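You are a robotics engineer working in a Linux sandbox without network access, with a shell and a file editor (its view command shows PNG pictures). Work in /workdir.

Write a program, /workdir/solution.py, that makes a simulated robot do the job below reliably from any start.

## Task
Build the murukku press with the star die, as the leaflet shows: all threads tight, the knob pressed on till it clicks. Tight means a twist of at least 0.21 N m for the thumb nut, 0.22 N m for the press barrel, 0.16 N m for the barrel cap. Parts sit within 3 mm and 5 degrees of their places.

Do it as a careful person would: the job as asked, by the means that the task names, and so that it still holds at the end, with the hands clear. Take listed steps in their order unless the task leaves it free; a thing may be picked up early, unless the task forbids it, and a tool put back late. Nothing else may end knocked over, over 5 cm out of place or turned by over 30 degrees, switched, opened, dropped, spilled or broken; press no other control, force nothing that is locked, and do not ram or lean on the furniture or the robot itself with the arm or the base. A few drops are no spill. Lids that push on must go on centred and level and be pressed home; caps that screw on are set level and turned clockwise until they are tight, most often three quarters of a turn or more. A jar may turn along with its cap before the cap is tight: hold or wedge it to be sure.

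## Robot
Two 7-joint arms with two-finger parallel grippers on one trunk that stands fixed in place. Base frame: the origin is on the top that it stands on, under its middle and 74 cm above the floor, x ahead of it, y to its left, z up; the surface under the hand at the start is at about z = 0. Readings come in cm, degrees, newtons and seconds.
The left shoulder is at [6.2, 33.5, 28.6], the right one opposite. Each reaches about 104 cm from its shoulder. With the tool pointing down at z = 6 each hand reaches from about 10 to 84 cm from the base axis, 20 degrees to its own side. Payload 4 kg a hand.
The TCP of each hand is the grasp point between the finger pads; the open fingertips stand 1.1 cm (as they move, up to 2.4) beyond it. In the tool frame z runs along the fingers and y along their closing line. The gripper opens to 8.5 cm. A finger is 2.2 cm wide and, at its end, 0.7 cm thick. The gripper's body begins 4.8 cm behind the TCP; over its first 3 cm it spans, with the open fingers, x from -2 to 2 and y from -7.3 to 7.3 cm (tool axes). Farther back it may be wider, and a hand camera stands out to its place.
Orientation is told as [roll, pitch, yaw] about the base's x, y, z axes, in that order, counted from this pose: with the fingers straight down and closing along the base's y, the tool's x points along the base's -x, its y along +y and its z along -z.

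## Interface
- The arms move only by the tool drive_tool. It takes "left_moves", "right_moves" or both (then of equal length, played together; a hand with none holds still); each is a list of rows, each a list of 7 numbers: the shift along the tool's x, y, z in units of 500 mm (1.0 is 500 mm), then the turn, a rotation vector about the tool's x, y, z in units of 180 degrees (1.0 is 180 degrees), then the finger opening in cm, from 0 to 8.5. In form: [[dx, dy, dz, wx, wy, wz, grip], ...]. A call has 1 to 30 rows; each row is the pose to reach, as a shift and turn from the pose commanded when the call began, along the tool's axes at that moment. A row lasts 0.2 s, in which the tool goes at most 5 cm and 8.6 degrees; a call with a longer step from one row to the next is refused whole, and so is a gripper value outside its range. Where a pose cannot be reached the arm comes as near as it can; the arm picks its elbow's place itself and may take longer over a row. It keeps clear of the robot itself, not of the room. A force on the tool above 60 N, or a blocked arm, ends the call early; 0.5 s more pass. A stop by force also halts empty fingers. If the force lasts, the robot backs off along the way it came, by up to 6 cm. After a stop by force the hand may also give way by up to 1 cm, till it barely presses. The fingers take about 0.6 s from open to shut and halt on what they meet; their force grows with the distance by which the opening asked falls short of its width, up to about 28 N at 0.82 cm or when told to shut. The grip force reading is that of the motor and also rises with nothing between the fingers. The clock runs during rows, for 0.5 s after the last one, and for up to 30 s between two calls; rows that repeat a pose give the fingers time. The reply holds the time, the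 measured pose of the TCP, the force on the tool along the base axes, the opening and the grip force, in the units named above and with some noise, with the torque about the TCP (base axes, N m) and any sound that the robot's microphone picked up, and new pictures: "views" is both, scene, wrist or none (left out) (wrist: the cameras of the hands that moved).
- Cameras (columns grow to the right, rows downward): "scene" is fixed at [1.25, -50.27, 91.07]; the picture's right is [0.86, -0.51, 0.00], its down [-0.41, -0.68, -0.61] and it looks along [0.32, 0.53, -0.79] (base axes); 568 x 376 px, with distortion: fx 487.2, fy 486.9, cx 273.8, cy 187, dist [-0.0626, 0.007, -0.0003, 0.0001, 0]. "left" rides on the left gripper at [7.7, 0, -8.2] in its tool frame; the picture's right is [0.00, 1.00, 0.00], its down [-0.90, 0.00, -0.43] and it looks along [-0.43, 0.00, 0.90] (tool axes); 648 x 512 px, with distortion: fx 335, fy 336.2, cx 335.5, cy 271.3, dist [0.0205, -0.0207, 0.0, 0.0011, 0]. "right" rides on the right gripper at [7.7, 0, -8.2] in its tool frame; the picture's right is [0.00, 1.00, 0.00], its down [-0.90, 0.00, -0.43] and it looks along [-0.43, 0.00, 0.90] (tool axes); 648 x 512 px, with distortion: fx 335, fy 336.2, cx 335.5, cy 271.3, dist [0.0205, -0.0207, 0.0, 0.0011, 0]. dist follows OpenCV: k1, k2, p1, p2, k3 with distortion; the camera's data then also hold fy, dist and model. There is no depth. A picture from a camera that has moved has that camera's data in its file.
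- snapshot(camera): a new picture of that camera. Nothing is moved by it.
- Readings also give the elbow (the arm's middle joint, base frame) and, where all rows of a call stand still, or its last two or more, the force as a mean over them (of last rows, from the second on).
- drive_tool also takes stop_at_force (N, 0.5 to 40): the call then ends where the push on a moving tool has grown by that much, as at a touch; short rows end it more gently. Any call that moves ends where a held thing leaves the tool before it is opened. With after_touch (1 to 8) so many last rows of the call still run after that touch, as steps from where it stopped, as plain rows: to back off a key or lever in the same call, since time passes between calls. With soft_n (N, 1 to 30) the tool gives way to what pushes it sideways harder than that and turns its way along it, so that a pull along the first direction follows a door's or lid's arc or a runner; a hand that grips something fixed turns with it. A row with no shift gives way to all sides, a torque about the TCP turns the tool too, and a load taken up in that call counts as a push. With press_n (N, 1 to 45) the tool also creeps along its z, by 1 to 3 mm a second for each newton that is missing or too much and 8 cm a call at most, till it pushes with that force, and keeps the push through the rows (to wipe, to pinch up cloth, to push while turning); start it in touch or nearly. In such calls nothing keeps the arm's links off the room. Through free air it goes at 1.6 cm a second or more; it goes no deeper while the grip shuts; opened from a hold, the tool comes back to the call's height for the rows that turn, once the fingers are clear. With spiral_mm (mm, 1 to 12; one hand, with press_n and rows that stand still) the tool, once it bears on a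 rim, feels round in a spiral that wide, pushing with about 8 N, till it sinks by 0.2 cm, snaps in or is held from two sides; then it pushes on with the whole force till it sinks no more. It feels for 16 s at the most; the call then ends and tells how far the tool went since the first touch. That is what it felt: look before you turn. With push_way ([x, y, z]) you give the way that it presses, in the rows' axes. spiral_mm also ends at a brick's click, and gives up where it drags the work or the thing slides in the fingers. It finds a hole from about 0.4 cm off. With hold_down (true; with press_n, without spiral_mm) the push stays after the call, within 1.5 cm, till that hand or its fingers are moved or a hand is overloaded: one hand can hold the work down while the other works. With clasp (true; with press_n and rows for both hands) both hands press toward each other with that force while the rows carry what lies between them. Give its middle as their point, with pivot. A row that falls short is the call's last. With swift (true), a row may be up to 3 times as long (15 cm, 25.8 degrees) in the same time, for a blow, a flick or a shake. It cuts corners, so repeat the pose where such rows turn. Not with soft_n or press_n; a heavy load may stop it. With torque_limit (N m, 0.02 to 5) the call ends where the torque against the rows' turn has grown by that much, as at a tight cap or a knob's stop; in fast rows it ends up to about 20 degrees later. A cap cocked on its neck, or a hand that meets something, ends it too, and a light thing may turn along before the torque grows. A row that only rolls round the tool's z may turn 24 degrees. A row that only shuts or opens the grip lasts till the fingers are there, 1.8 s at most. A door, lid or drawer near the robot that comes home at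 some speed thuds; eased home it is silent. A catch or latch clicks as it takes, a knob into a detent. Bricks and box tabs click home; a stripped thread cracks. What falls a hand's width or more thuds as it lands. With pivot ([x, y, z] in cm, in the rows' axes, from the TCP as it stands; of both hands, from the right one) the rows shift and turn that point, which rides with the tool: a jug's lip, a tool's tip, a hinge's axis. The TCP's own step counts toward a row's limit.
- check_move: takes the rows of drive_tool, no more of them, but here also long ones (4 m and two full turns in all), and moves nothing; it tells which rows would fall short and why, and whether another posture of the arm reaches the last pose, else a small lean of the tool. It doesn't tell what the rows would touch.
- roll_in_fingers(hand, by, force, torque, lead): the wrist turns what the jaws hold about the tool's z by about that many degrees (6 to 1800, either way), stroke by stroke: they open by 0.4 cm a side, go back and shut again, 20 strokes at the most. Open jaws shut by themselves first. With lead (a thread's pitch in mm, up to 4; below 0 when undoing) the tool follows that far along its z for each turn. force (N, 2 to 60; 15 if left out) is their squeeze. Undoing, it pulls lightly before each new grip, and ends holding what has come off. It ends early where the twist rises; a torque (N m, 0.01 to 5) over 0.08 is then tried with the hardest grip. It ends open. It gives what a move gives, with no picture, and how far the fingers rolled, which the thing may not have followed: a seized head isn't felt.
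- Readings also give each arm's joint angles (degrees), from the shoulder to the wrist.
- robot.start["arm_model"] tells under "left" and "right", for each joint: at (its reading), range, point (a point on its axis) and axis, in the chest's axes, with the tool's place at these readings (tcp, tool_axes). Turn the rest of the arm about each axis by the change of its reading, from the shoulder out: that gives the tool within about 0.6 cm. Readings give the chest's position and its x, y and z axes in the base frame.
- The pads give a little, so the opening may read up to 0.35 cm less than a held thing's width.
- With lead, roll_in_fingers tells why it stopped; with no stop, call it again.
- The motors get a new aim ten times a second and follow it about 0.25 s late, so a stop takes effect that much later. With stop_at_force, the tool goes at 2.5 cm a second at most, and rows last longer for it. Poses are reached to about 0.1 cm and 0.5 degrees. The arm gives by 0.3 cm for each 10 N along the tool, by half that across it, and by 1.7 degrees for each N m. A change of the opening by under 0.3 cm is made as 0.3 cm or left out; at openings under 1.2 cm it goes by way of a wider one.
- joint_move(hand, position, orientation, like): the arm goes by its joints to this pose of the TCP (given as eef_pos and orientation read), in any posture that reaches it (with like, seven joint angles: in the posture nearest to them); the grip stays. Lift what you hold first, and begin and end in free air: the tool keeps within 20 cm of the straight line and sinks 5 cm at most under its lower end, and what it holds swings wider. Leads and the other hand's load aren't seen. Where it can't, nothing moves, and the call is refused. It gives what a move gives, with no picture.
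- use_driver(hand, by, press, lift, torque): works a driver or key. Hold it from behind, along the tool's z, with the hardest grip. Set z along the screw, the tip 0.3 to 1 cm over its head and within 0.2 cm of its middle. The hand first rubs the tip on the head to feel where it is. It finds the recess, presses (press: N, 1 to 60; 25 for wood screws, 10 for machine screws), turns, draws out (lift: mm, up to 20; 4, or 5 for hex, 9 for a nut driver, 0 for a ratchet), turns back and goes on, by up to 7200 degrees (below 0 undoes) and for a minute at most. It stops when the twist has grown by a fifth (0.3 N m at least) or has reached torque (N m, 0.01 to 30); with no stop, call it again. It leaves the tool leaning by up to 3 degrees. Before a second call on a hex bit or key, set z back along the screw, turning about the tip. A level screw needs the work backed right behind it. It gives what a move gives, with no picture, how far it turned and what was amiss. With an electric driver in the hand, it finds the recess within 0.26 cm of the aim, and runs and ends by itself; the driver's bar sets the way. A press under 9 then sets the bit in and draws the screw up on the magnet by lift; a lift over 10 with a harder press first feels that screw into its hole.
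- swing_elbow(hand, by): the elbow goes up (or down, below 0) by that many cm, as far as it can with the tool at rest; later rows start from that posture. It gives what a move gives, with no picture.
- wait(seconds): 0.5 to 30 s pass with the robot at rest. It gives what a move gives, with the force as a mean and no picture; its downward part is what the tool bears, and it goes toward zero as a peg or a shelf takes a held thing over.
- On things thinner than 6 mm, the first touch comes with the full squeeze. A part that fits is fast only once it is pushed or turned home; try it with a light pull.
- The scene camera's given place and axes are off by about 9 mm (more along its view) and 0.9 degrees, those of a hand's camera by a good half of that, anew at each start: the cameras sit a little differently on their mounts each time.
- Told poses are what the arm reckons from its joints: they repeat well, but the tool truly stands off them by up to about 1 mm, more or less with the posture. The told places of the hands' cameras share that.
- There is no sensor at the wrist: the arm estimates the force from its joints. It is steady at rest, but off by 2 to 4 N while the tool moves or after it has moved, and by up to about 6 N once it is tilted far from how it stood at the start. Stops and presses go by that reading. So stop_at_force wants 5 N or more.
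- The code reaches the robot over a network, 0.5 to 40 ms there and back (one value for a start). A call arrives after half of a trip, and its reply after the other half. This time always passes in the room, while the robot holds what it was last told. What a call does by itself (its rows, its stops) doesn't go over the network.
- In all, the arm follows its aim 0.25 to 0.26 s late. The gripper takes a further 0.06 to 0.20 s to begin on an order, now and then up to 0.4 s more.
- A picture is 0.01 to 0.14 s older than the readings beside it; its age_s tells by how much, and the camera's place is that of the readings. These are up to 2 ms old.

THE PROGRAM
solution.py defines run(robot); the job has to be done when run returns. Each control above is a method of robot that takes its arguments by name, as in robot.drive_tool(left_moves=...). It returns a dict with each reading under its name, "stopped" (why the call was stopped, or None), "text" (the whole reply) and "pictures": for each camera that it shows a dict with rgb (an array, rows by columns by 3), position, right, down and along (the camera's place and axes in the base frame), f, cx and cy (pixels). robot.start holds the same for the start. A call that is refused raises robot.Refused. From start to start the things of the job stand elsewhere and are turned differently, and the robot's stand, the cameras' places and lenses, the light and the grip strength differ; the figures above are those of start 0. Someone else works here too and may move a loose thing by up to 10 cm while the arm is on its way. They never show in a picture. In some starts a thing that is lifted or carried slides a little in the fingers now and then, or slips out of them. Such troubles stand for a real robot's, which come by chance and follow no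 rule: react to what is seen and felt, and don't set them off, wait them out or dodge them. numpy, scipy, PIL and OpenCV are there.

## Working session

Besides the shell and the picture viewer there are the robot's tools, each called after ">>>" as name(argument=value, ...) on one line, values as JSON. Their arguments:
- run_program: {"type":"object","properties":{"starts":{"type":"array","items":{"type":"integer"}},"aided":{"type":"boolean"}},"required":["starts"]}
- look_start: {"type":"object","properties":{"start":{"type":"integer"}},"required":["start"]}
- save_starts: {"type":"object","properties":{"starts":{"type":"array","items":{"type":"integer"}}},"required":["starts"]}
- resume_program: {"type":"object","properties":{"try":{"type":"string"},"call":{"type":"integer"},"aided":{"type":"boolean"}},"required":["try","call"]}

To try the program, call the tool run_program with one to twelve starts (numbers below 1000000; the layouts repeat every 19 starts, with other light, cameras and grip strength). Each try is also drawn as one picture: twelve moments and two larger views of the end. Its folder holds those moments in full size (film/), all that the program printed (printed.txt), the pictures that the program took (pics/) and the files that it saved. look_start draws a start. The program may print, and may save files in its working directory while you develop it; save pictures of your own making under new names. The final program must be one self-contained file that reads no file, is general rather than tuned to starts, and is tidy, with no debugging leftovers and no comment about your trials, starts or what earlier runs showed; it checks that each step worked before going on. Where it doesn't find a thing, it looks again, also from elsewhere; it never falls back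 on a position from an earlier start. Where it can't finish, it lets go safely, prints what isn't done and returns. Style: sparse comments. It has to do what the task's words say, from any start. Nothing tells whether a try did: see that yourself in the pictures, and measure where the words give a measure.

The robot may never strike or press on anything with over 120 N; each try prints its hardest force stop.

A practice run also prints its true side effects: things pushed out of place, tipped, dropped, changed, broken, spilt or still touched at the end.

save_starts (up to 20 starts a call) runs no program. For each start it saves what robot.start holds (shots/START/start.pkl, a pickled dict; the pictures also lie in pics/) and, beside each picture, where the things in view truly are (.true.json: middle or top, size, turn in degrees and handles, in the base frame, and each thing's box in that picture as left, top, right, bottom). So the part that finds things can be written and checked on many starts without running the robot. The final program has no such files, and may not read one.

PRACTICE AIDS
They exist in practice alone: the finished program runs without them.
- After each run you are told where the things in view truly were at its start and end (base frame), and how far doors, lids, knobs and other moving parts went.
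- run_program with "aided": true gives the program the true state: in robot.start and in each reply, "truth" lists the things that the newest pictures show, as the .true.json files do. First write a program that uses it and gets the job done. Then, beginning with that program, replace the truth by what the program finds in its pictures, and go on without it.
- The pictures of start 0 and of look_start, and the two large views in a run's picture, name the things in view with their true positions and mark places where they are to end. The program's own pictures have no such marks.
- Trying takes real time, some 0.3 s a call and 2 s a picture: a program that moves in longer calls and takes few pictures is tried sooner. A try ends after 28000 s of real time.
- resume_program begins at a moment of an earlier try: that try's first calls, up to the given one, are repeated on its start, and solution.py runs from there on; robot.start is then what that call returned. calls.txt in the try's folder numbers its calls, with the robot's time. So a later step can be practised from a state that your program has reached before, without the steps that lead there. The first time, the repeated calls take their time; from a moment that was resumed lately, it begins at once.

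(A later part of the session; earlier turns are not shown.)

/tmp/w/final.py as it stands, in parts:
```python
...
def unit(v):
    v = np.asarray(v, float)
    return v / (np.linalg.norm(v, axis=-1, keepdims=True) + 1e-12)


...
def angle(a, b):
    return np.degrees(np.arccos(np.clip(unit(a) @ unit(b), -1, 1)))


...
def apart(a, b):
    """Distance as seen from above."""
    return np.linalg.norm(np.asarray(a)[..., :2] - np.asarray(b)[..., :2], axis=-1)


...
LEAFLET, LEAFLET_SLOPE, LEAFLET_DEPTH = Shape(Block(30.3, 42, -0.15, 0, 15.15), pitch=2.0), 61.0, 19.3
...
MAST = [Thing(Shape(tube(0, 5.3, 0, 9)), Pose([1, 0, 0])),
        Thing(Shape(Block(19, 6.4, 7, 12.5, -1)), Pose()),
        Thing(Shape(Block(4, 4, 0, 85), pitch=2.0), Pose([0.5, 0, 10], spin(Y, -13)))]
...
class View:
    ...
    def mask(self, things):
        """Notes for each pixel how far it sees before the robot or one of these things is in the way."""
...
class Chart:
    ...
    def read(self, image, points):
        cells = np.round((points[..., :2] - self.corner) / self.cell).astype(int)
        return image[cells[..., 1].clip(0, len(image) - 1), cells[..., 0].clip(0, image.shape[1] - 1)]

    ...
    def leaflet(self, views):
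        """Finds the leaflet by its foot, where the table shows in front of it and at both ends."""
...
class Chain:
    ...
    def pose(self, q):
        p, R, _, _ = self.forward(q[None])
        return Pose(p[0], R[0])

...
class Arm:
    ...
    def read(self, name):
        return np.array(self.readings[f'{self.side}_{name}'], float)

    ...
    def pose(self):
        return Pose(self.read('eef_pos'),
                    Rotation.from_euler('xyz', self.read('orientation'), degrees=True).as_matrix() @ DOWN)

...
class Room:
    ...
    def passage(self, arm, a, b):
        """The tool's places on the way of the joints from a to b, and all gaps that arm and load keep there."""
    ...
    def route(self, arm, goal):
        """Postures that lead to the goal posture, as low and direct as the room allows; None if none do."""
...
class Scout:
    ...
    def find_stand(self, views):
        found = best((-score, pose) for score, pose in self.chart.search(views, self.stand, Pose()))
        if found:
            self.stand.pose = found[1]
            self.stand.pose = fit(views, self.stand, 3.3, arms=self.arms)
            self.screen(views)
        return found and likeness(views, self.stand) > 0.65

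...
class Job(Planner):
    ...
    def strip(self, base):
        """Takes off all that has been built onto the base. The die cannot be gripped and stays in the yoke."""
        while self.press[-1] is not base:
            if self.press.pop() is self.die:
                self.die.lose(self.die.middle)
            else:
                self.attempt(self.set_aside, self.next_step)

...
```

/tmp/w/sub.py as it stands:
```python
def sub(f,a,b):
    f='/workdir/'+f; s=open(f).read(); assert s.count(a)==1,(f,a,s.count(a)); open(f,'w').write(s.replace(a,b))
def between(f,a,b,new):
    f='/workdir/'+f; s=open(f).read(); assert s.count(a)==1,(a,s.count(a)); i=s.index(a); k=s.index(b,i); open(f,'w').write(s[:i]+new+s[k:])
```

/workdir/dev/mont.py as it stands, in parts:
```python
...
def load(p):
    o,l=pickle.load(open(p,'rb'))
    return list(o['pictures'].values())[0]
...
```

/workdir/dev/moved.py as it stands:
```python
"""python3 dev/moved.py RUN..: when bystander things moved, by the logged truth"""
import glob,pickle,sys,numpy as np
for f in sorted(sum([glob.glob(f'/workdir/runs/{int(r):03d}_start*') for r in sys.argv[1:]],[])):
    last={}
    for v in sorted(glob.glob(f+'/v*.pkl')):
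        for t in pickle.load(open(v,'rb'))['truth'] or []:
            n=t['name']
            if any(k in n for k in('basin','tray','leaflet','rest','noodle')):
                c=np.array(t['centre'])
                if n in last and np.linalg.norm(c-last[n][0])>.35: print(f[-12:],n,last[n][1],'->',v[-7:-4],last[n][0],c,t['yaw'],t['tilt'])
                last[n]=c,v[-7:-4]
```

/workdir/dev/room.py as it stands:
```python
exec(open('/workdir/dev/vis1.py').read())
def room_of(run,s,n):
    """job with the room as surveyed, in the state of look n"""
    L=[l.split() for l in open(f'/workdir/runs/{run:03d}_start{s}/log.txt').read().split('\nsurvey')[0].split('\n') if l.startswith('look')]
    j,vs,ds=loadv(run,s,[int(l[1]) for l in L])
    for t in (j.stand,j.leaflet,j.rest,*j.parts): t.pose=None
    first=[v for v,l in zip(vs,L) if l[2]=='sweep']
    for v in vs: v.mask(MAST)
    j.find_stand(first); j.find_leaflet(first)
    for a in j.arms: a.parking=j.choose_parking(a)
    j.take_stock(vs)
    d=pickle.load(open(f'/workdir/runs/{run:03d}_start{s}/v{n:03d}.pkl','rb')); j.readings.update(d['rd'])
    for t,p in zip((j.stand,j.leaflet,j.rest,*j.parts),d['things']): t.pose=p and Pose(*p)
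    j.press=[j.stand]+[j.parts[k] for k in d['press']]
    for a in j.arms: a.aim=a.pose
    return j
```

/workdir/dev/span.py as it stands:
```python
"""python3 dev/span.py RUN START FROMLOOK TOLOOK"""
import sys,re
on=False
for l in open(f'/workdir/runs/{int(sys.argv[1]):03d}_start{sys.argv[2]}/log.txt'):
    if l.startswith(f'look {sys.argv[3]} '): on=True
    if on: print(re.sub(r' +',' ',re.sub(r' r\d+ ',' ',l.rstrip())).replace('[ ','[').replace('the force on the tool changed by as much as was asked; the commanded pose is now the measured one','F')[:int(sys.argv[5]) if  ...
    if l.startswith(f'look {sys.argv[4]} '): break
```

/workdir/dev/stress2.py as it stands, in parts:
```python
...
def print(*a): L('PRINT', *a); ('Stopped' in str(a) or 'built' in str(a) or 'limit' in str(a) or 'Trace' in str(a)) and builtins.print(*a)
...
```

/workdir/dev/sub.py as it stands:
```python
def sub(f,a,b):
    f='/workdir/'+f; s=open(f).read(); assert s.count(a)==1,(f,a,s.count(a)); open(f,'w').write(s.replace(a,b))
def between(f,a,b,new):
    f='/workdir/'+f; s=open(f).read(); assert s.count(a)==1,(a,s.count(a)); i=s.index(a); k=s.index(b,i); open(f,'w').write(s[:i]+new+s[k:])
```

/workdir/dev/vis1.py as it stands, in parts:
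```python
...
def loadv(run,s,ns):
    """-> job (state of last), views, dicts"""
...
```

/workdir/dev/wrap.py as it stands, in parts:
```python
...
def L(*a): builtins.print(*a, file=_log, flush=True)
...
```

>>> run_program(starts=[132,133,134,135,136,137,138,139,140,141,142,143], aided=true)

```text
start 132: the program ran to its end; ended at 1833 s after 552 calls; force stops 0; side effects: none; picture: runs/044_start132/film.png
truly, at the start (base frame, cm): press yoke middle [63.1, -3.0, 1.1], turned -176.0 degrees; star die middle [59.7, -16.1, 2.9], turned -174.0 degrees; plunger middle [24.4, -15.3, 6.1], turned -108.0 degrees; thumb nut middle [19.6, 6.1, 0.8], turned 50.0 degrees; thumb nut middle [47.1, 18.1, 0.8], turned 84.0 degrees; press barrel middle [2.1, -11.7, 2.4], turned 116.0 degrees; barrel cap middle [38.8, -18.4, 1.1], turned 26.0 degrees; plunger knob middle [13.5, -17.2, 2.0], turned -70.0 degrees; press leaflet middle [34.6, -35.0, 13.3], turned 180.0 degrees; die rest middle [63.7, -15.7, 1.3], turned -174.0 degrees; noodle die middle [67.7, -15.3, 2.9], turned -174.0 degrees
truly, at the end (base frame, cm): press yoke middle [35.0, -4.0, 7.3], turned 180.0 degrees; plunger middle [35.0, -4.1, 13.7], turned -140.0 degrees; thumb nut middle [28.0, -4.0, 8.1], turned 16.0 degrees; thumb nut middle [42.0, -4.0, 8.1], turned 131.0 degrees; press barrel middle [35.0, -4.0, 11.3], turned 173.0 degrees; barrel cap middle [35.0, -4.0, 15.2], turned 179.0 degrees; plunger knob middle [35.0, -4.1, 20.4], turned -37.0 degrees; press leaflet middle [34.6, -35.0, 13.3], turned 180.0 degrees
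The press is built.

start 133: the program ran to its end; ended at 1179 s after 328 calls; force stops 0; side effects: none; picture: runs/044_start133/film.png
truly, at the start (base frame, cm): press yoke middle [30.5, 21.7, 1.1], turned -46.0 degrees; star die middle [53.9, 9.8, 2.9], turned -90.0 degrees; plunger middle [58.6, -43.1, 6.1], turned 67.0 degrees; thumb nut middle [43.5, 16.9, 0.8], turned 69.0 degrees; thumb nut middle [50.5, -2.3, 0.8], turned 18.0 degrees; press barrel middle [53.4, -14.7, 2.4], turned -88.0 degrees; barrel cap middle [29.7, -15.1, 1.1], turned 81.0 degrees; plunger knob middle [41.5, -38.1, 2.0], turned 154.0 degrees; press leaflet middle [68.4, -10.9, 13.3], turned -91.0 degrees; noodle die middle [53.9, 17.8, 2.9], turned -90.0 degrees; die rest middle [53.9, 13.8, 1.3], turned -90.0 degrees; murukku tray middle [55.0, -60.0, 1.1], turned -2.0 degrees
truly, at the end (base frame, cm): press yoke middle [39.0, -10.0, 7.3], turned -90.0 degrees; plunger middle [39.0, -10.0, 13.7], turned 156.0 degrees; thumb nut middle [39.0, -17.0, 8.1], turned 4.0 degrees; thumb nut middle [39.0, -3.0, 8.1], turned 94.0 degrees; press barrel middle [39.0, -10.0, 11.3], turned 170.0 degrees; barrel cap middle [39.0, -10.0, 15.2], turned 25.0 degrees; plunger knob middle [39.0, -10.0, 20.4], turned -146.0 degrees
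The press is built.

start 134: the program ran to its end; ended at 1898 s after 548 calls; force stops 0; side effects: none; picture: runs/044_start134/film.png
truly, at the start (base frame, cm): press yoke middle [18.7, 40.5, 1.1], turned -62.0 degrees; star die middle [41.9, 34.2, 2.9], turned -71.0 degrees; plunger middle [25.6, -7.6, 6.1], turned -121.0 degrees; thumb nut middle [19.1, 19.7, 0.8], turned -56.0 degrees; thumb nut middle [39.6, 24.9, 0.8], turned 108.0 degrees; press barrel middle [39.0, 14.7, 2.4], turned 140.0 degrees; barrel cap middle [44.3, -0.6, 1.1], turned 52.0 degrees; plunger knob middle [16.7, 3.3, 2.0], turned 117.0 degrees; noodle die middle [39.3, 41.7, 2.9], turned -71.0 degrees; press leaflet middle [60.0, 28.1, 13.3], turned -90.0 degrees; die rest middle [40.6, 38.0, 1.3], turned -71.0 degrees; dough basin middle [45.0, 70.0, 4.1], turned -90.0 degrees
truly, at the end (base frame, cm): press yoke middle [29.0, 20.1, 7.3], turned -90.0 degrees; star die middle [29.0, 20.2, 7.3], turned -67.0 degrees; plunger middle [29.0, 20.1, 13.7], turned -61.0 degrees; thumb nut middle [29.0, 13.0, 8.1], turned -66.0 degrees; thumb nut middle [29.0, 27.0, 8.1], turned -174.0 degrees; press barrel middle [29.0, 20.1, 11.3], turned 19.0 degrees; barrel cap middle [29.0, 20.1, 15.2], turned 30.0 degrees; plunger knob middle [29.0, 20.1, 20.4], turned 56.0 degrees
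The press is built.

start 135: the program ran to its end; ended at 1245 s after 370 calls; force stops 0; side effects: none; picture: runs/044_start135/film.png
truly, at the start (base frame, cm): press yoke middle [39.0, 42.1, 1.1], turned 29.0 degrees; star die middle [53.5, 40.0, 2.9], turned -90.0 degrees; plunger middle [25.6, 4.1, 6.1], turned 61.0 degrees; thumb nut middle [53.3, 27.1, 0.8], turned 117.0 degrees; thumb nut middle [25.7, 52.6, 0.8], turned -50.0 degrees; press barrel middle [48.1, 12.7, 2.4], turned 170.0 degrees; barrel cap middle [43.7, -2.4, 1.1], turned 39.0 degrees; plunger knob middle [25.4, 22.8, 2.0], turned -122.0 degrees; noodle die middle [53.5, 48.0, 2.9], turned -90.0 degrees; die rest middle [53.5, 44.0, 1.3], turned -90.0 degrees; press leaflet middle [69.1, 23.2, 13.3], turned -91.0 degrees; dough basin middle [55.0, 70.0, 4.1], turned -90.0 degrees
truly, at the end (base frame, cm): press yoke middle [39.0, 20.0, 7.3], turned -90.0 degrees; plunger middle [39.1, 20.1, 13.7], turned 63.0 degrees; thumb nut middle [39.0, 27.0, 8.1], turned 175.0 degrees; thumb nut middle [39.0, 13.0, 8.1], turned 30.0 degrees; press barrel middle [39.0, 20.0, 11.3], turned -162.0 degrees; barrel cap middle [39.0, 20.0, 15.2], turned 99.0 degrees; plunger knob middle [39.1, 20.1, 20.4], turned -161.0 degrees
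The press is built.

start 136: the program ran to its end; ended at 1200 s after 336 calls; force stops 0; side effects: none; picture: runs/044_start136/film.png
truly, at the start (base frame, cm): press yoke middle [23.8, 12.9, 1.1], turned -177.0 degrees; star die middle [53.6, 7.9, 2.9], turned -79.0 degrees; plunger middle [49.8, -8.9, 6.1], turned -117.0 degrees; thumb nut middle [52.7, -2.3, 0.8], turned 142.0 degrees; thumb nut middle [39.4, 15.9, 0.8], turned 85.0 degrees; press barrel middle [41.0, -27.6, 2.4], turned 28.0 degrees; barrel cap middle [24.2, -6.6, 1.1], turned -76.0 degrees; plunger knob middle [47.2, -38.9, 2.0], turned 59.0 degrees; press leaflet middle [68.5, -16.8, 13.3], turned -90.0 degrees; noodle die middle [52.1, 15.7, 2.9], turned -79.0 degrees; die rest middle [52.8, 11.8, 1.3], turned -79.0 degrees
truly, at the end (base frame, cm): press yoke middle [39.0, -10.0, 7.3], turned 90.0 degrees; plunger middle [39.0, -10.1, 13.7], turned -116.0 degrees; thumb nut middle [39.0, -3.0, 8.1], turned 162.0 degrees; thumb nut middle [39.0, -17.0, 8.1], turned -172.0 degrees; press barrel middle [39.0, -10.0, 11.3], turned -105.0 degrees; barrel cap middle [39.0, -10.0, 15.2], turned 75.0 degrees; plunger knob middle [39.0, -10.1, 20.4], turned 56.0 degrees
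The press is built.

start 137: the program ran to its end; ended at 1737 s after 469 calls; force stops 0; side effects: none; picture: runs/044_start137/film.png
truly, at the start (base frame, cm): press yoke middle [32.9, 17.0, 1.1], turned -103.0 degrees; star die middle [61.4, 9.1, 2.9], turned -83.0 degrees; plunger middle [49.6, -16.7, 6.1], turned -148.0 degrees; thumb nut middle [37.6, 3.6, 0.8], turned 29.0 degrees; thumb nut middle [45.6, 13.7, 0.8], turned 46.0 degrees; press barrel middle [51.1, -35.3, 2.4], turned 120.0 degrees; barrel cap middle [25.6, 0.6, 1.1], turned -31.0 degrees; plunger knob middle [22.3, -11.8, 2.0], turned 82.0 degrees; noodle die middle [60.4, 17.0, 2.9], turned -83.0 degrees; dough basin middle [55.0, 40.0, 4.1], turned -90.0 degrees; die rest middle [60.9, 13.1, 1.3], turned -83.0 degrees; press leaflet middle [69.0, -17.6, 13.3], turned -89.0 degrees
truly, at the end (base frame, cm): press yoke middle [39.0, -10.0, 7.3], turned -90.0 degrees; star die middle [39.1, -10.0, 7.3], turned -115.0 degrees; plunger middle [39.0, -10.0, 13.7], turned -172.0 degrees; thumb nut middle [39.0, -3.0, 8.1], turned 138.0 degrees; thumb nut middle [39.0, -17.0, 8.1], turned 42.0 degrees; press barrel middle [39.0, -10.0, 11.3], turned -113.0 degrees; barrel cap middle [39.0, -10.0, 15.2], turned -39.0 degrees; plunger knob middle [39.0, -10.0, 20.4], turned 25.0 degrees
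The press is built.

start 138: the program ran to its end; ended at 1131 s after 318 calls; force stops 0; side effects: none; picture: runs/044_start138/film.png
truly, at the start (base frame, cm): press yoke middle [27.5, 15.0, 1.1], turned -18.0 degrees; star die middle [53.5, 10.0, 2.9], turned -90.0 degrees; plunger middle [37.1, -31.1, 6.1], turned 25.0 degrees; thumb nut middle [27.6, -6.2, 0.8], turned 149.0 degrees; thumb nut middle [46.3, 21.9, 0.8], turned 39.0 degrees; press barrel middle [45.6, -36.1, 2.4], turned -82.0 degrees; barrel cap middle [45.8, 6.8, 1.1], turned 178.0 degrees; plunger knob middle [53.2, -42.4, 2.0], turned -59.0 degrees; press leaflet middle [68.2, -11.5, 13.3], turned -89.0 degrees; noodle die middle [53.5, 18.0, 2.9], turned -90.0 degrees; die rest middle [53.5, 14.0, 1.3], turned -90.0 degrees; dough basin middle [55.0, 40.0, 4.1], turned -90.0 degrees
truly, at the end (base frame, cm): press yoke middle [39.0, -10.0, 7.3], turned -90.0 degrees; star die middle [38.9, -10.0, 7.3], turned -120.0 degrees; plunger middle [39.0, -10.0, 13.7], turned 24.0 degrees; thumb nut middle [39.0, -17.0, 8.1], turned 170.0 degrees; thumb nut middle [39.0, -3.0, 8.1], turned 9.0 degrees; press barrel middle [39.0, -10.0, 11.3], turned -130.0 degrees; barrel cap middle [39.0, -10.0, 15.2], turned -122.0 degrees; plunger knob middle [39.0, -10.0, 20.4], turned -29.0 degrees
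The press is built.

start 139: the program ran to its end; ended at 1112 s after 297 calls; force stops 0; side effects: none; picture: runs/044_start139/film.png
truly, at the start (base frame, cm): press yoke middle [24.1, 12.3, 1.1], turned -175.0 degrees; star die middle [51.3, 12.0, 2.9], turned -73.0 degrees; plunger middle [40.6, -24.1, 6.1], turned 121.0 degrees; thumb nut middle [54.7, -1.2, 0.8], turned -176.0 degrees; thumb nut middle [40.4, 8.1, 0.8], turned 4.0 degrees; press barrel middle [52.0, -11.2, 2.4], turned 24.0 degrees; barrel cap middle [24.2, -7.9, 1.1], turned -128.0 degrees; plunger knob middle [41.9, -45.0, 2.0], turned 141.0 degrees; noodle die middle [49.0, 19.7, 2.9], turned -73.0 degrees; die rest middle [50.2, 15.8, 1.3], turned -73.0 degrees
truly, at the end (base frame, cm): press yoke middle [39.0, -10.0, 7.3], turned 90.0 degrees; plunger middle [39.0, -10.1, 13.7], turned 121.0 degrees; thumb nut middle [39.0, -17.0, 8.1], turned 176.0 degrees; press barrel middle [39.0, -10.0, 11.3], turned 171.0 degrees; barrel cap middle [39.0, -10.0, 15.2], turned -68.0 degrees; plunger knob middle [39.0, -10.1, 20.4], turned -130.0 degrees
The press is built.

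start 140: the program ran to its end; ended at 1356 s after 388 calls; force stops 0; side effects: none; picture: runs/044_start140/film.png
truly, at the start (base frame, cm): press yoke middle [30.2, 21.2, 1.1], turned -94.0 degrees; star die middle [64.4, 8.1, 2.9], turned -68.0 degrees; plunger middle [35.4, -32.1, 6.1], turned -21.0 degrees; thumb nut middle [30.9, -1.4, 0.8], turned -13.0 degrees; thumb nut middle [47.3, 20.7, 0.8], turned 54.0 degrees; press barrel middle [31.0, -15.1, 2.4], turned -102.0 degrees; barrel cap middle [41.7, 6.8, 1.1], turned 59.0 degrees; plunger knob middle [33.4, -24.1, 2.0], turned -121.0 degrees; press leaflet middle [59.9, -20.9, 13.3], turned -86.0 degrees; noodle die middle [61.4, 15.5, 2.9], turned -68.0 degrees; die rest middle [62.9, 11.8, 1.3], turned -68.0 degrees; dough basin middle [55.0, 40.0, 4.1], turned -90.0 degrees
truly, at the end (base frame, cm): press yoke middle [39.0, -10.0, 7.3], turned -90.0 degrees; plunger middle [39.0, -10.0, 13.7], turned 13.0 degrees; thumb nut middle [39.0, -17.0, 8.1], turned -22.0 degrees; thumb nut middle [39.0, -3.0, 8.1], turned 22.0 degrees; press barrel middle [39.0, -10.0, 11.3], turned 110.0 degrees; barrel cap middle [39.0, -10.0, 15.2], turned 54.0 degrees; plunger knob middle [39.0, -10.0, 20.4], turned -122.0 degrees
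The press is built.

start 141: the program ran to its end; ended at 1254 s after 374 calls; force stops 0; side effects: none; picture: runs/044_start141/film.png
truly, at the start (base frame, cm): press yoke middle [19.4, 12.7, 1.1], turned 50.0 degrees; star die middle [43.3, 5.0, 2.9], turned -77.0 degrees; plunger middle [34.0, -34.5, 6.1], turned 149.0 degrees; thumb nut middle [16.0, -10.8, 0.8], turned 24.0 degrees; thumb nut middle [37.6, 21.7, 0.8], turned -92.0 degrees; press barrel middle [20.4, -23.7, 2.4], turned -124.0 degrees; barrel cap middle [42.2, -24.5, 1.1], turned -142.0 degrees; plunger knob middle [24.5, -41.3, 2.0], turned -33.0 degrees; noodle die middle [41.5, 12.8, 2.9], turned -77.0 degrees; die rest middle [42.4, 8.9, 1.3], turned -77.0 degrees; press leaflet middle [59.4, -8.2, 13.3], turned -89.0 degrees; dough basin middle [45.0, 40.0, 4.1], turned -90.0 degrees; murukku tray middle [45.0, -60.0, 1.1], turned -2.0 degrees
truly, at the end (base frame, cm): press yoke middle [29.0, -9.9, 7.3], turned 90.0 degrees; plunger middle [29.0, -10.0, 13.7], turned -152.0 degrees; thumb nut middle [29.0, -3.0, 8.1], turned 100.0 degrees; thumb nut middle [29.0, -17.0, 8.1], turned -128.0 degrees; press barrel middle [29.0, -9.9, 11.3], turned 171.0 degrees; barrel cap middle [29.0, -9.9, 15.2], turned 37.0 degrees; plunger knob middle [29.0, -10.0, 20.4], turned 27.0 degrees
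The press is built.

start 142: the program ran to its end; ended at 1801 s after 514 calls; force stops 0; side effects: none; picture: runs/044_start142/film.png
truly, at the start (base frame, cm): press yoke middle [17.2, 38.9, 1.1], turned -97.0 degrees; star die middle [41.6, 33.4, 2.9], turned -90.0 degrees; plunger middle [24.0, -12.7, 6.1], turned 180.0 degrees; thumb nut middle [28.1, 36.6, 0.8], turned 20.0 degrees; thumb nut middle [10.7, 17.8, 0.8], turned -152.0 degrees; press barrel middle [42.3, 20.6, 2.4], turned 9.0 degrees; barrel cap middle [25.0, 0.5, 1.1], turned 174.0 degrees; plunger knob middle [19.7, 8.1, 2.0], turned 111.0 degrees; noodle die middle [41.7, 41.4, 2.9], turned -90.0 degrees; die rest middle [41.6, 37.4, 1.3], turned -90.0 degrees; press leaflet middle [58.5, 16.7, 13.3], turned -89.0 degrees; dough basin middle [45.0, 70.0, 4.1], turned -90.0 degrees
truly, at the end (base frame, cm): press yoke middle [29.0, 20.0, 7.3], turned -90.0 degrees; plunger middle [29.0, 20.0, 13.7], turned 177.0 degrees; thumb nut middle [29.0, 27.0, 8.1], turned 95.0 degrees; thumb nut middle [29.0, 13.0, 8.1], turned -178.0 degrees; press barrel middle [29.0, 20.0, 11.3], turned -159.0 degrees; barrel cap middle [29.0, 20.0, 15.2], turned 113.0 degrees; plunger knob middle [29.0, 20.0, 20.4], turned 171.0 degrees
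The press is built.

start 143: the program ran to its end; ended at 1173 s after 318 calls; force stops 0; side effects: none; picture: runs/044_start143/film.png
truly, at the start (base frame, cm): press yoke middle [21.5, 3.5, 1.1], turned -76.0 degrees; star die middle [42.3, 1.3, 2.9], turned -90.0 degrees; plunger middle [37.6, -43.1, 6.1], turned 44.0 degrees; thumb nut middle [24.0, -9.2, 0.8], turned -67.0 degrees; thumb nut middle [26.7, 16.3, 0.8], turned 34.0 degrees; press barrel middle [20.3, -26.4, 2.4], turned -57.0 degrees; barrel cap middle [47.6, -10.6, 1.1], turned 168.0 degrees; plunger knob middle [37.7, -34.2, 2.0], turned -115.0 degrees; noodle die middle [42.4, 9.3, 2.9], turned -90.0 degrees; die rest middle [42.4, 5.3, 1.3], turned -90.0 degrees; press leaflet middle [64.7, -19.5, 13.3], turned -88.0 degrees; dough basin middle [50.0, 35.0, 4.1], turned -90.0 degrees
truly, at the end (base frame, cm): press yoke middle [34.0, -15.0, 7.3], turned -90.0 degrees; plunger middle [34.0, -15.0, 13.7], turned 134.0 degrees; thumb nut middle [34.0, -8.0, 8.1], turned -72.0 degrees; thumb nut middle [34.0, -22.0, 8.1], turned -30.0 degrees; press barrel middle [34.0, -15.0, 11.3], turned 169.0 degrees; barrel cap middle [34.0, -15.0, 15.2], turned -102.0 degrees; plunger knob middle [34.0, -15.0, 20.4], turned -115.0 degrees
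The press is built.
```

```bash
cd /workdir; export OMP_NUM_THREADS=1 OPENBLAS_NUM_THREADS=1
python3 - <<'E'
import glob,re
for f in sorted(glob.glob('runs/044*/log.txt')):
    out=[]
    for l in open(f):
        if l.startswith('DROP'): out.append('DROP:'+l.split(' seat')[0][5:])
        elif l.startswith('PRINT'): out.append('['+l[6:52].strip()+']')
        elif l.startswith('seek'): out.append('seek'+re.sub(r' +',' ',l[4:].strip()).replace('True ',''))
        elif 'reach_seat' in l and l.startswith('look'): out.append('RS')
        elif l.startswith('tighten'): out.append('T' if 'True' in l else 'T?')
        elif 'REFUSED' in l: out.append('ref')
        elif 'blocked' in l: out.append('BLOCKED')
    print(f[14:17],*out)
E
python3 dev/moved.py 44
```

```text
132 seek[63.14 3.11 1.05] 0 0.84 T T DROP:barrel [barrel: slipped (injected)] T [plunger: it slipped from the fingers] seek[ 24.4 -15.29 6.1 ] 0 0.83 [cap: it meets no thread] RS RS [barrel: stopped (right hand): the held thing l] seek[64.65 10.07 2.45] 90 0.81 [barrel: it does not sit right in the fingers] T T [The press is built.]
133 T T ref T DROP:cap [cap: slipped (injected)] seek[ 39.08 -10. 15.75] 0 0.77 RS T DROP:knob [knob: slipped (injected)] seek[39.06 -9.97 20.32] 1 0.94 RS [The press is built.]
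134 DROP:thumb nut [thumb nut: slipped (injected)] seek[28.91 13.01 8.66] 1 0.9 RS T [thumb nut: it slipped from the fingers] seek[38.97 24.27 0.96] 6 0.92 T T seek[49.58 -8.18 1.07] 0 0.82 DROP:cap [cap: slipped (injected)] seek[28.91 20.03 15.01] 1 0.78 RS [cap: it meets no thread] RS RS T T [The press is built.]
135 T T DROP:barrel [barrel: slipped (injected)] T [cap: it slipped from the fingers] seek[43.51 -2.47 1.08] 0 0.79 T [knob: stopped (right hand): the held thing lef] seek[20.99 24.53 1.99] 0 0.95 [The press is built.]
136 DROP:thumb nut [thumb nut: slipped (injected)] seek[39.02 -3.01 8.95] 2 0.92 RS T T T T DROP:knob [knob: slipped (injected)] seek[ 39.03 -10.09 20.53] 1 0.93 RS [The press is built.]
137 T T T DROP:cap [cap: slipped (injected)] seek[ 38.96 -10.04 15.19] 0 0.8 RS [cap: it meets no thread] RS [plunger: stopped (left hand): the held thing l] seek[26.43 -2.13 6.1 ] 0 0.82 RS T T DROP:knob [knob: slipped (injected)] seek[ 38.97 -10.03 20.45] 0 0.94 RS [The press is built.]
138 T DROP:thumb nut [thumb nut: slipped (injected)] seek[ 38.96 -17.03 8.9 ] 1 0.87 RS T T T [The press is built.]
139 T DROP:thumb nut [thumb nut: slipped (injected)] seek[39.09 -3.02 8.93] 1 0.88 RS T T T [The press is built.]
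140 T DROP:thumb nut [thumb nut: slipped (injected)] seek[ 39.01 -17.01 8.96] 1 0.9 RS T ref DROP:barrel [barrel: slipped (injected)] T [plunger: stopped (right hand): the held thing] seek[ 40.13 -26.61 6.1 ] 0 0.8 DROP:cap [cap: slipped (injected)] seek[ 38.98 -10.01 15.87] 0 0.78 RS T [The press is built.]
141 T T ref DROP:barrel [barrel: slipped (injected)] T DROP:cap [cap: slipped (injected)] seek[29.02 -9.86 15.88] 0 0.81 RS T [The press is built.]
142 DROP:thumb nut [thumb nut: slipped (injected)] seek[29.04 12.97 8.92] 2 0.91 RS T T DROP:barrel [barrel: slipped (injected)] T [cap: it meets no thread] RS RS T T [The press is built.]
143 T T T DROP:cap [cap: slipped (injected)] seek[ 33.9 -15. 15.79] 1 0.73 RS T [The press is built.]
044_start134 press leaflet 043 -> 044 [60.  28.1 13.3] [62.8 29.6 13.3] -90.0 0
```

View /workdir/runs/044_start139/film.png

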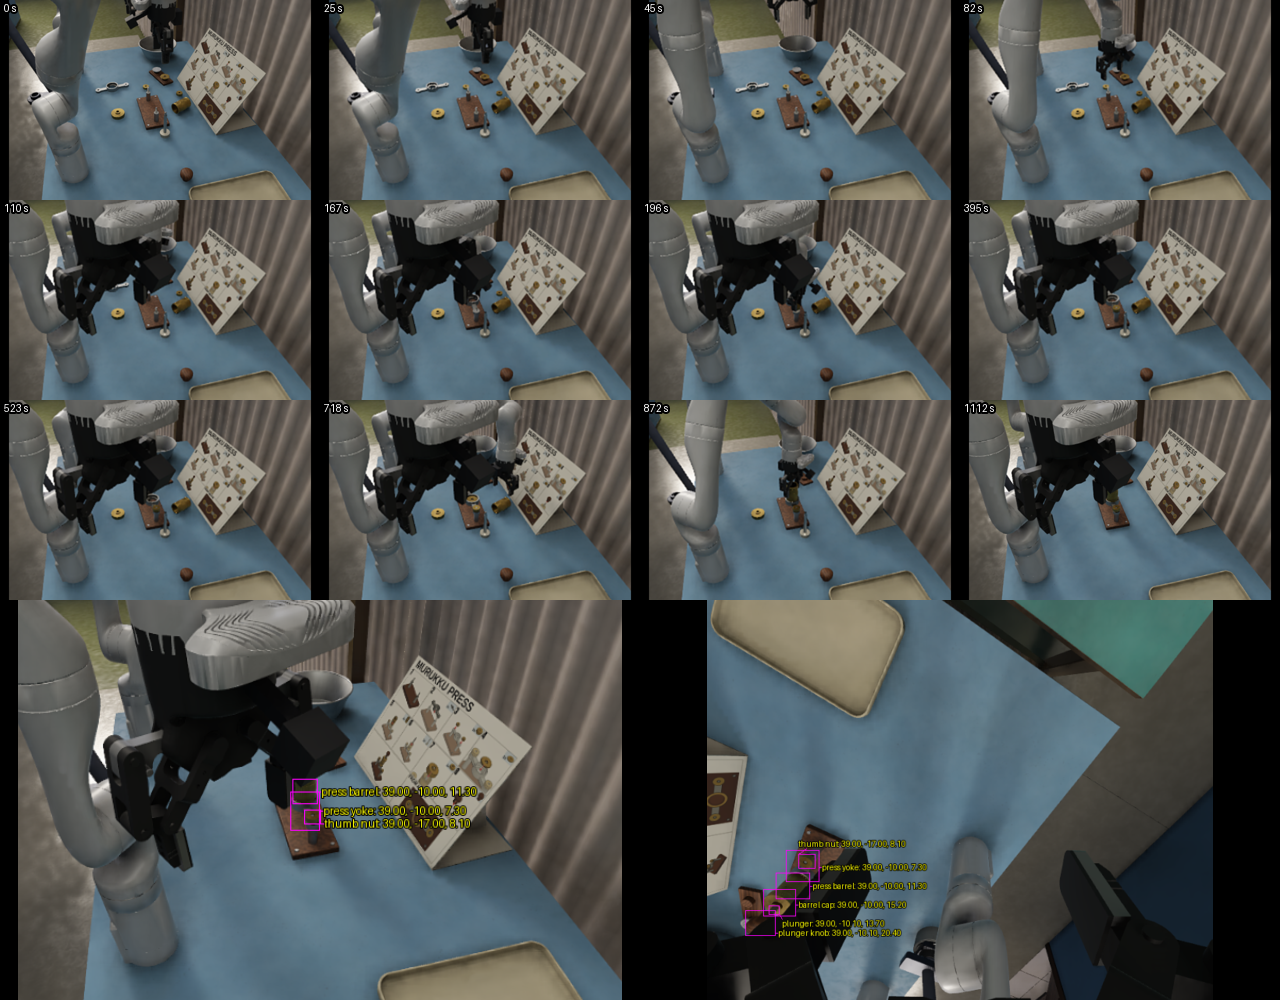

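```bash
cd /workdir; export OMP_NUM_THREADS=1 OPENBLAS_NUM_THREADS=1; python3 - <<'E'
import pickle,glob
f=sorted(glob.glob('/workdir/runs/044_start139/v*.pkl'))[-1]
print([(t['name'],t['centre']) for t in pickle.load(open(f,'rb'))['truth']])
E
python3 dev/span.py 44 134 42 45 230
```

```text
[('press yoke', [39.0, -10.0, 7.3]), ('star die', [39.1, -10.1, 7.3]), ('plunger', [39.0, -10.1, 13.7]), ('thumb nut', [39.0, -17.0, 8.1]), ('thumb nut', [39.0, -3.0, 8.1]), ('press barrel', [39.0, -10.0, 11.3]), ('barrel cap', [39.0, -10.0, 15.2]), ('plunger knob', [39.0, -10.1, 20.4]), ('press leaflet', [68.7, -8.3, 13.3]), ('die rest', [50.2, 15.8, 1.3]), ('noodle die', [49.0, 19.7, 2.9])]
look 42 pick [([39.0, 14.7, 2.4], 90)]
still_there True [39.05 14.7 2.47] 90 0.8
 t816.0 l drive [39. 14.71 3.82] [0.2 -0.1 139.6] F [0. 0.2 0.5] g 4.77 [29 35 1 119 -1 26 13]
 t817.1 l drive [39.02 14.66 7.45] [0.2 -0.1 139.6] F [1.2 -1.1 -2. ] g 4.77 [29 30 1 118 -1 32 12]
 t820.6 l joint [38.92 14.66 19.96] [0.2 -0.1 139.6] F [0.4 -0.7 -4. ] g 4.77 [29 17 0 108 0 55 12]
 t822.7 l joint [52.02 18.07 20.41] [-20. 16.1 133.6] F [-1.1 0. -2.7] g 4.77 [27 18 0 113 27 31 -4]
 t824.7 l joint [57.66 12.91 22.56] [-29.4 30.2 114.9] F [0.1 0.4 -2.3] g 4.77 [26 18 2 118 51 5 -16]
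 t826.8 l joint [52.06 4.33 22.17] [-24.8 40. 96. ] F [-0.5 -0.5 -2.8] g 4.77 [21 19 0 122 79 -20 -32]
 t828.9 l joint [36.02 1. 19.96] [0.3 44.8 90.2] F [-0.3 -0.6 -2.9] g 4.77 [18 20 -1 126 107 -44 -49]
 t831.3 l joint [36. 0.98 8.85] [-0.3 45. 89.6] F [-0.2 -1.3 -1.4] g 4.77 [17 38 -2 131 82 -42 -14]
 t833.0 r joint [37.58 -48.02 37.84] [-19.7 -1.4 151.6] F [-1.3 0.2 0.9] g 8.53 [-37 7 6 89 -19 90 15]
 t834.7 r joint [45.1 -30.82 30.5 ] [-37.5 2.4 169.6] F [-0.3 0.5 -0.6] g 8.53 [-21 14 5 103 -39 76 31]
 t836.4 r joint [44.13 -15.48 23.48] [-47.1 3.9 176.5] F [-0.4 0.5 2.1] g 8.53 [-5 20 4 118 -59 61 46]
 t838.2 r joint [36. -6.66 14.62] [-45.2 0. -179.9] F [0.1 1.2 1.6] g 8.53 [10 27 3 132 -78 47 62]
look 43 hand_over [([35.9, 0.0, 7.9], 135)]
hold barrel [-0.02 -0. -0.03] [-0. -0.1 0.1] 0.84
 t840.7 r drive [35.99 -5.92 13.83] [-44.9 0.4 -180. ] F [-0.2 -0.1 0.7] g 6.11 [11 28 2 133 -81 46 64]
 t844.2 r drive {'stop_at_force': 10} [35.97 -0.98 8.94] [-44.8 0.4 -179.9] F [-0.2 0.8 1.2] g 6.11 [18 38 -1 132 -98 42 76]
 t845.6 r drive [35.96 -0.99 8.91] [-44.8 0.4 -179.9] F [-0.3 0.2 1. ] g 4.8 [18 38 -1 132 -98 41 76]
 t846.7 l drive [36.01 0.98 8.88] [-0.4 45. 89.6] F [0.4 -0.5 -0.9] g 6.04 [17 38 -2 131 82 -41 -14]
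 t848.4 l drive [36.01 6.72 14.6 ] [-0.5 45. 89.6] F [-0.5 -1.8 0.4] g 6.04 [9 27 1 132 102 -46 -28]
 t849.5 l drive [35.98 6.65 14.58] [0.1 44.7 90. ] F [-0.9 -2.5 -0.3] g 8.53 [10 27 1 132 102 -46 -29]
 t852.0 l joint [53.88 19.07 16.61] [-21.7 35.2 101.6] F [-0.4 -1.2 -0.3] g 8.53 [0 24 0 125 89 -27 -25]
 t853.9 l joint [63.03 37.48 22.42] [-35.8 28.6 121.4] F [-0.2 -1.1 0.4] g 8.53 [-8 21 1 118 73 -8 -18]
 t855.5 l joint [61.65 55.63 28.86] [-41.9 25.9 145.9] F [1. -2. 0.6] g 8.53 [-18 17 0 110 61 10 -15]
 t857.2 l joint [52.85 69.06 34.48] [-42.4 25.5 172.6] F [-0.1 -0.9 1.7] g 8.53 [-26 14 1 103 52 30 -15]
 t859.8 l joint [31.06 73.42 40.28] [-24.7 18. -139.9] F [2.1 -1.5 -0.3] g 8.53 [-41 7 3 89 25 67 -7]
 t862.4 l joint [21.44 59.8 48.03] [0. 0.3 -120. ] F [1.1 -0.6 0. ] g 8.53 [-50 0 11 74 0 105 0]
 t864.3 r joint [35.91 -0.95 11.88] [-44.7 0.4 -179.9] F [-0.4 0.4 -4.4] g 4.8 [18 33 -2 131 -92 41 67]
 t867.3 r joint [27.86 3.76 10.65] [-28.6 13. -116.6] F [-0.4 0.1 -3.8] g 4.8 [36 34 -1 113 -46 45 66]
 t870.4 r joint [33.38 6.73 11.77] [0.2 -0.1 -59.8] F [-0.7 -1.1 -1.9] g 4.8 [55 35 -1 95 1 50 64]
 t871.4 r joint [33.38 6.71 16. ] [0.1 -0.1 -59.8] F [-1.5 0.4 -2.9] g 4.8 [54 32 -2 92 1 56 64]
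 t873.1 r joint [29.03 20.05 15.91] [0.1 -0.1 -59.8] F [0. -0.6 -1.9] g 4.8 [67 43 1 70 -1 67 54]
look 44 lower [([29.1, 20.0, 14.6], 180)]
hold barrel [-0.07 0.01 0.05] [-0.2 0.2 0. ] 0.85
 t875.3 r drive [28.82 20.07 14.19] [0.1 -0.1 -59.8] F [0. 0.3 -1.6] g 4.8 [67 44 1 71 -1 64 54]
 t878.1 r drive {'stop_at_force': 7} [28.88 20.09 13.32] [0.1 -0.1 -59.8] F [0.3 -0.8 -0.3] g 4.8 [67 45 1 72 0 63 54] stopped in row 12 (right hand): the force on the tool changed by as much as was asked; the commanded pose now l
lower base moved [-0.13 0.02 -0. ] bottom [28.91 20.09 8.13] seat [28.89 20.1 8.2 ]
 t879.0 r drive [28.88 20.09 13.34] [0.1 -0.1 -59.8] F [0. -0.8 1.9] g 5.77 [67 45 1 72 0 63 54]
 t879.7 r drive {'stop_at_force': 14} [28.89 20.12 13.05] [0.1 -0.1 -59.8] F [-0.1 -1. 1.9] g 5.77 [67 45 1 72 0 63 54]
 t930.0 r roll_ {'by': 720, 'torque': 0.33, 'lead': 2.0} [28.96 20.01 12.61] [0.4 0.4 119.8] F [-1.3 0.5 0.9] g 7.16 [78 47 23 72 -18 65 -114] {'fingers rolled': 720.0, 'strokes': 5}
 t930.7 r drive [28.96 20. 12.61] [0.4 0.4 119.8] F [-1.3 0.6 0.9] g 7.16 [78 47 23 72 -18 65 -114]
 t931.5 r drive {'stop_at_force': 14} [28.86 20.12 13.08] [-0.1 0.2 119.8] F [-0.7 0.4 -0.2] g 7.16 [78 46 23 72 -18 65 -114]
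 t972.3 r roll_ {'by': 720, 'torque': 0.33, 'lead': 2.0} [29.02 20.01 12.8 ] [0.1 -0.2 164.4] F [0.4 0.2 0.7] g 7.25 [70 45 8 72 -7 63 -77] the twist at the wrist rose to the torque asked for {'fingers rolled': 363.0, 'strokes': 4
 t973.0 r drive [29.02 20. 12.8 ] [0.1 -0.2 164.4] F [0.3 0.3 0.6] g 7.25 [70 45 8 72 -7 63 -77]
 t973.8 r drive {'stop_at_force': 14} [28.89 20.1 13.04] [0.1 -0.2 164.4] F [0.4 0.1 0.7] g 7.25 [71 45 8 72 -7 63 -77]
 t985.4 r roll_ {'by': 720, 'torque': 0.33, 'lead': 2.0} [28.91 20.06 13. ] [0.1 -0.1 164.2] F [-1.6 0.9 1. ] g 7.13 [71 45 8 72 -7 63 -78] the twist at the wrist rose to the torque asked for {'fingers rolled': 1.0, 'strokes': 2}
tighten True
 t987.1 r drive [28.94 20.03 21.25] [0. -0.1 164.2] F [-0.2 0. 1. ] g 7.13 [71 41 9 65 -6 75 -78]
 t988.1 r drive [28.95 20.03 21.16] [0.1 -0.1 164.2] F [-0.2 -0.2 1.4] g 8.53 [71 41 9 65 -6 75 -78]
look 45 confirm [([29.0, 20.1, 11.3], 180)]
```

```bash
cd /workdir; export OMP_NUM_THREADS=1 OPENBLAS_NUM_THREADS=1; grep "^survey" runs/044_start134/log.txt; cat > /tmp/w/r134.py <<'E'
exec(open('/workdir/dev/room.py').read())
j=room_of(44,134,43); L,Rr=j.arms
print('leaflet',j.leaflet.pose.p,j.leaflet.pose.R[:,0], [ (i,t.name or type(t).__name__) for i,t in enumerate(j.room.things)])
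j.readings['left_joint angles']=[10,27,1,132,102,-46,-29]; j.readings['right_joint angles']=[18,38,-1,132,-98,41,76]; j.readings['left_finger_gap']=8.5; j.readings['right_finger_gap']=4.8
j.parts[4].pose=None; L.load=None
print('parking',L.parking)
p,g=j.room.passage(L,L.joints,L.parking)
for i,row in enumerate(g):
    if row.min()<2.5: print(i,row[::3].round(1))
print(p[::3])
r=j.room.route(L,L.parking); print(r,[L.chain.pose(q).p for q in r])
E
python3 /tmp/w/r134.py
```

```text
survey [29.01 20.01  0.01] [-0.  0. 90.] [] [40.6  38.   -0.01] [ -0.  -0. 109.] [-14.47  62.61   0.2 ] [ 91.  -0. 155.]
leaflet [-14.47  62.61   0.2 ] [-0.48  0.    0.87] [(0, 'Thing'), (1, 'Thing'), (2, 'Thing'), (3, 'Thing'), (4, 'Thing'), (5, 'Thing'), (6, 'yoke'), (7, 'thumb nut'), (8, 'thumb nut'), (9, 'star die'), (10, 'barrel'), (11, 'plunger'), (12, 'cap'), (13, 'knob'), (14, 'Thing'), (15, 'Thing'), (16, 'Thing'), (17, 'Clutter')]
parking [-60.27   0.93   0.    73.79  -0.01 105.29   0.28]
[[35.87  6.2  14.81]
 [47.98 13.04 15.49]
 [57.27 23.03 18.08]
 [62.62 34.87 21.88]
 [63.71 46.99 26.11]
 [60.95 57.9  30.14]
 [55.34 66.44 33.52]
 [48.19 71.98 36.1 ]
 [40.78 74.45 37.99]
 [34.15 74.18 39.51]
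 [28.89 71.8  41.08]
 [25.14 67.97 43.09]
 [22.67 63.28 45.79]]
[array([-60.27,   0.93,   0.  ,  73.79,  -0.01, 105.29,   0.28])] [array([21.5 , 59.87, 48.  ])]
```

```bash
cd /workdir; export OMP_NUM_THREADS=1 OPENBLAS_NUM_THREADS=1; python3 - <<'E'
import glob,re,numpy as np
D=[]
for f in sorted(glob.glob('runs/0[1-4]*/log.txt')):
    for l in open(f):
        if l.startswith('survey'):
            g=re.findall(r'\[([-\d\. ]+)\]',l); s=np.array(g[0].split(),float); p=np.array(g[-2].split(),float)
            d=np.linalg.norm((p-s)[:2]); D.append(d)
            if d>30 or d<18: print(f,s,p,round(d))
            break
print(len(D),np.percentile(D,[0,5,50,95]))
E
cat > dev/leaf.py <<'E'
"""python3 dev/leaf.py RUN:START ..: leaflet candidates"""
exec(open('/workdir/dev/room.py').read())
from multiprocessing import Pool
def views_of(run,s):
    L=[l.split() for l in open(f'/workdir/runs/{run:03d}_start{s}/log.txt').read().split('\nsurvey')[0].split('\n') if l.startswith('look')]
    j,vs,ds=loadv(run,s,[int(l[1]) for l in L if l[2]=='sweep'])
    for t in (j.stand,j.leaflet,j.rest,*j.parts): t.pose=None
    for v in vs: v.mask(MAST)
    j.find_stand(vs); return j,vs,ds
def one(a):
    j,vs,ds=views_of(*map(int,a.split(':')))
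    T=[t for d in ds for t in d['truth'] or [] if 'leaf' in t['name']][0]
    o=[(sc,i,P,apart(P(LEAFLET.middle)-P.R[:,0]*[1,1,0]*-4.8,T['centre'])) for i,(sc,P) in enumerate(j.chart.leaflet(vs))]
    good=[x for x in o if x[3]<3]; bad=[x for x in o if x[3]>=6]
    f=lambda x: f'#{x[1]} {x[0]:.2f}@{x[2].p[:2].round()} d{x[3]:.1f} ang{angle((x[2].p-j.stand.pose.p)[:2],x[2].R[:2,0]):.0f}'
    return f"{a} L{int(a.split(':')[1])%19} n{len(vs)} true "+(f(max(good,key=lambda x:x[0])) if good else 'NONE')+' | false '+(f(max(bad,key=lambda x:x[0])) if bad else '-')
if __name__=='__main__':
    with Pool(2) as P: print('\n'.join(P.map(one,sys.argv[1:],1)))
E
time python3 dev/leaf.py 44:{132..143} 33:96 24:77 28:85
```

```text
runs/010_start7/log.txt [38.93 -9.96  0.  ] [ 50.22 -21.48   0.23] 16
runs/011_start7/log.txt [38.94 -9.96  0.  ] [ 50.22 -21.48   0.22] 16
runs/015_start45/log.txt [ 3.895e+01 -1.003e+01 -1.000e-02] [ 50.22 -21.65   0.21] 16
runs/017_start45/log.txt [ 3.895e+01 -1.004e+01 -1.000e-02] [ 50.23 -21.67   0.21] 16
runs/021_start64/log.txt [ 38.98 -10.04  -0.  ] [ 50.24 -21.61   0.2 ] 16
runs/028_start83/log.txt [38.99 -9.92  0.  ] [ 50.32 -21.49   0.25] 16
runs/032_start83/log.txt [38.99 -9.94 -0.  ] [ 50.32 -21.51   0.25] 16
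runs/033_start102/log.txt [ 3.902e+01 -9.910e+00 -1.000e-02] [ 50.39 -21.44   0.2 ] 16
runs/042_start121/log.txt [ 3.901e+01 -9.990e+00  1.000e-02] [ 50.41 -21.6    0.23] 16
runs/043_start121/log.txt [ 3.899e+01 -1.000e+01  1.000e-02] [ 50.42 -21.6    0.23] 16
runs/044_start134/log.txt [2.901e+01 2.001e+01 1.000e-02] [-14.47  62.61   0.2 ] 61
runs/044_start140/log.txt [ 39.02 -10.02  -0.  ] [ 50.39 -21.62   0.25] 16
143 [16.12292777 16.20584173 20.97800753 23.61676442]multiprocessing.pool.RemoteTraceback: 
"""
Traceback (most recent call last):
  File "/workdir/dev/leaf.py", line 12, in one
    T=[t for d in ds for t in d['truth'] or [] if 'leaf' in t['name']][0]
      ~~~~~~~~~~~~~~~~~~~~~~~~~~~~~~~~~~~~~~~~~~~~~~~~~~~~~~~~~~~~~~~~^^^
IndexError: list index out of range
"""

The above exception was the direct cause of the following exception:

Traceback (most recent call last):
  File "/workdir/dev/leaf.py", line 18, in <module>
    with Pool(2) as P: print('\n'.join(P.map(one,sys.argv[1:],1)))
                                       ~~~~~^^^^^^^^^^^^^^^^^^^^
IndexError: list index out of range

real	0m52.984s
user	1m37.226s
sys	0m0.669s
```

```bash
cd /workdir; export OMP_NUM_THREADS=1 OPENBLAS_NUM_THREADS=1; python3 - <<'E'
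exec(open('/workdir/dev/sub.py').read())
sub('dev/leaf.py',"""    T=[t for d in ds for t in d['truth'] or [] if 'leaf' in t['name']][0]
""","""    import json; n=int(a.split(':')[1])%19
    T=[t for f in glob.glob(f'/workdir/shots/{n}/pics/*.true.json') for t in json.load(open(f))['things'] if 'leaf' in t['name']][0]
""")
sub('dev/leaf.py',"apart(P(LEAFLET.middle)-P.R[:,0]*[1,1,0]*-4.8,T['centre'])","apart(P.p+unit(P.R[:,0]*[1,1,0])*9.6,T['centre'])")
E
time python3 dev/leaf.py 44:{132..143} 33:96 24:77 28:85 33:92 33:93 33:94
```

```text
44:132 L18 n6 true #4 0.72@[ 35. -25.] d0.1 ang1 | false #7 0.49@[77. 40.] d94.2 ang44
44:133 L0 n6 true #0 0.95@[ 59. -11.] d0.1 ang1 | false #6 0.61@[-21.  61.] d107.5 ang130
44:134 L1 n6 true #0 0.84@[50. 28.] d0.2 ang20 | false #5 0.94@[-14.  62.] d90.6 ang44
44:135 L2 n6 true #0 0.91@[60. 23.] d0.1 ang10 | false #7 0.81@[-5. 64.] d92.8 ang45
44:136 L3 n6 true #0 0.93@[ 59. -17.] d0.1 ang18 | false #3 0.37@[-20.  60.] d111.0 ang120
44:137 L4 n6 true #0 0.94@[ 59. -18.] d0.1 ang21 | false #6 0.37@[-20.  63.] d114.5 ang118
44:138 L5 n6 true #0 0.91@[ 59. -12.] d0.1 ang5 | false #6 0.48@[-19.  59.] d105.4 ang127
44:139 L6 n6 true #0 0.92@[59. -9.] d0.2 ang1 | false #2 0.49@[-22.  61.] d106.6 ang131
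44:140 L7 n6 true #3 0.91@[ 50. -22.] d0.1 ang50 | false #5 0.66@[ 95. -63.] d50.3 ang132
44:141 L8 n6 true #1 0.97@[50. -8.] d0.2 ang3 | false #5 0.31@[-21.  62.] d99.2 ang126
44:142 L9 n6 true #6 0.87@[49. 16.] d0.2 ang11 | false #1 0.19@[-21. -62.] d105.0 ang124
44:143 L10 n6 true #0 0.85@[ 55. -20.] d0.1 ang15 | false #6 0.26@[74. 84.] d94.3 ang152
33:96 L1 n6 true #0 0.96@[50. 28.] d0.1 ang20 | false #5 0.39@[-22.  61.] d79.4 ang142
24:77 L1 n6 true #0 0.93@[50. 28.] d0.1 ang20 | false #2 0.94@[94. 61.] d41.0 ang148
28:85 L9 n6 true #5 0.95@[49. 16.] d0.0 ang11 | false #7 0.19@[-21. -64.] d107.0 ang122
33:92 L16 n6 true #0 0.80@[44. 12.] d0.1 ang5 | false #6 0.21@[  0. -55.] d93.1 ang20
33:93 L17 n6 true #0 0.79@[44.  6.] d0.1 ang3 | false #1 0.27@[ -1. -60.] d93.4 ang21
33:94 L18 n6 true #3 0.79@[ 35. -25.] d0.1 ang1 | false #5 0.38@[74. 40.] d93.2 ang42
real	1m9.001s
user	2m14.016s
sys	0m0.767s
```

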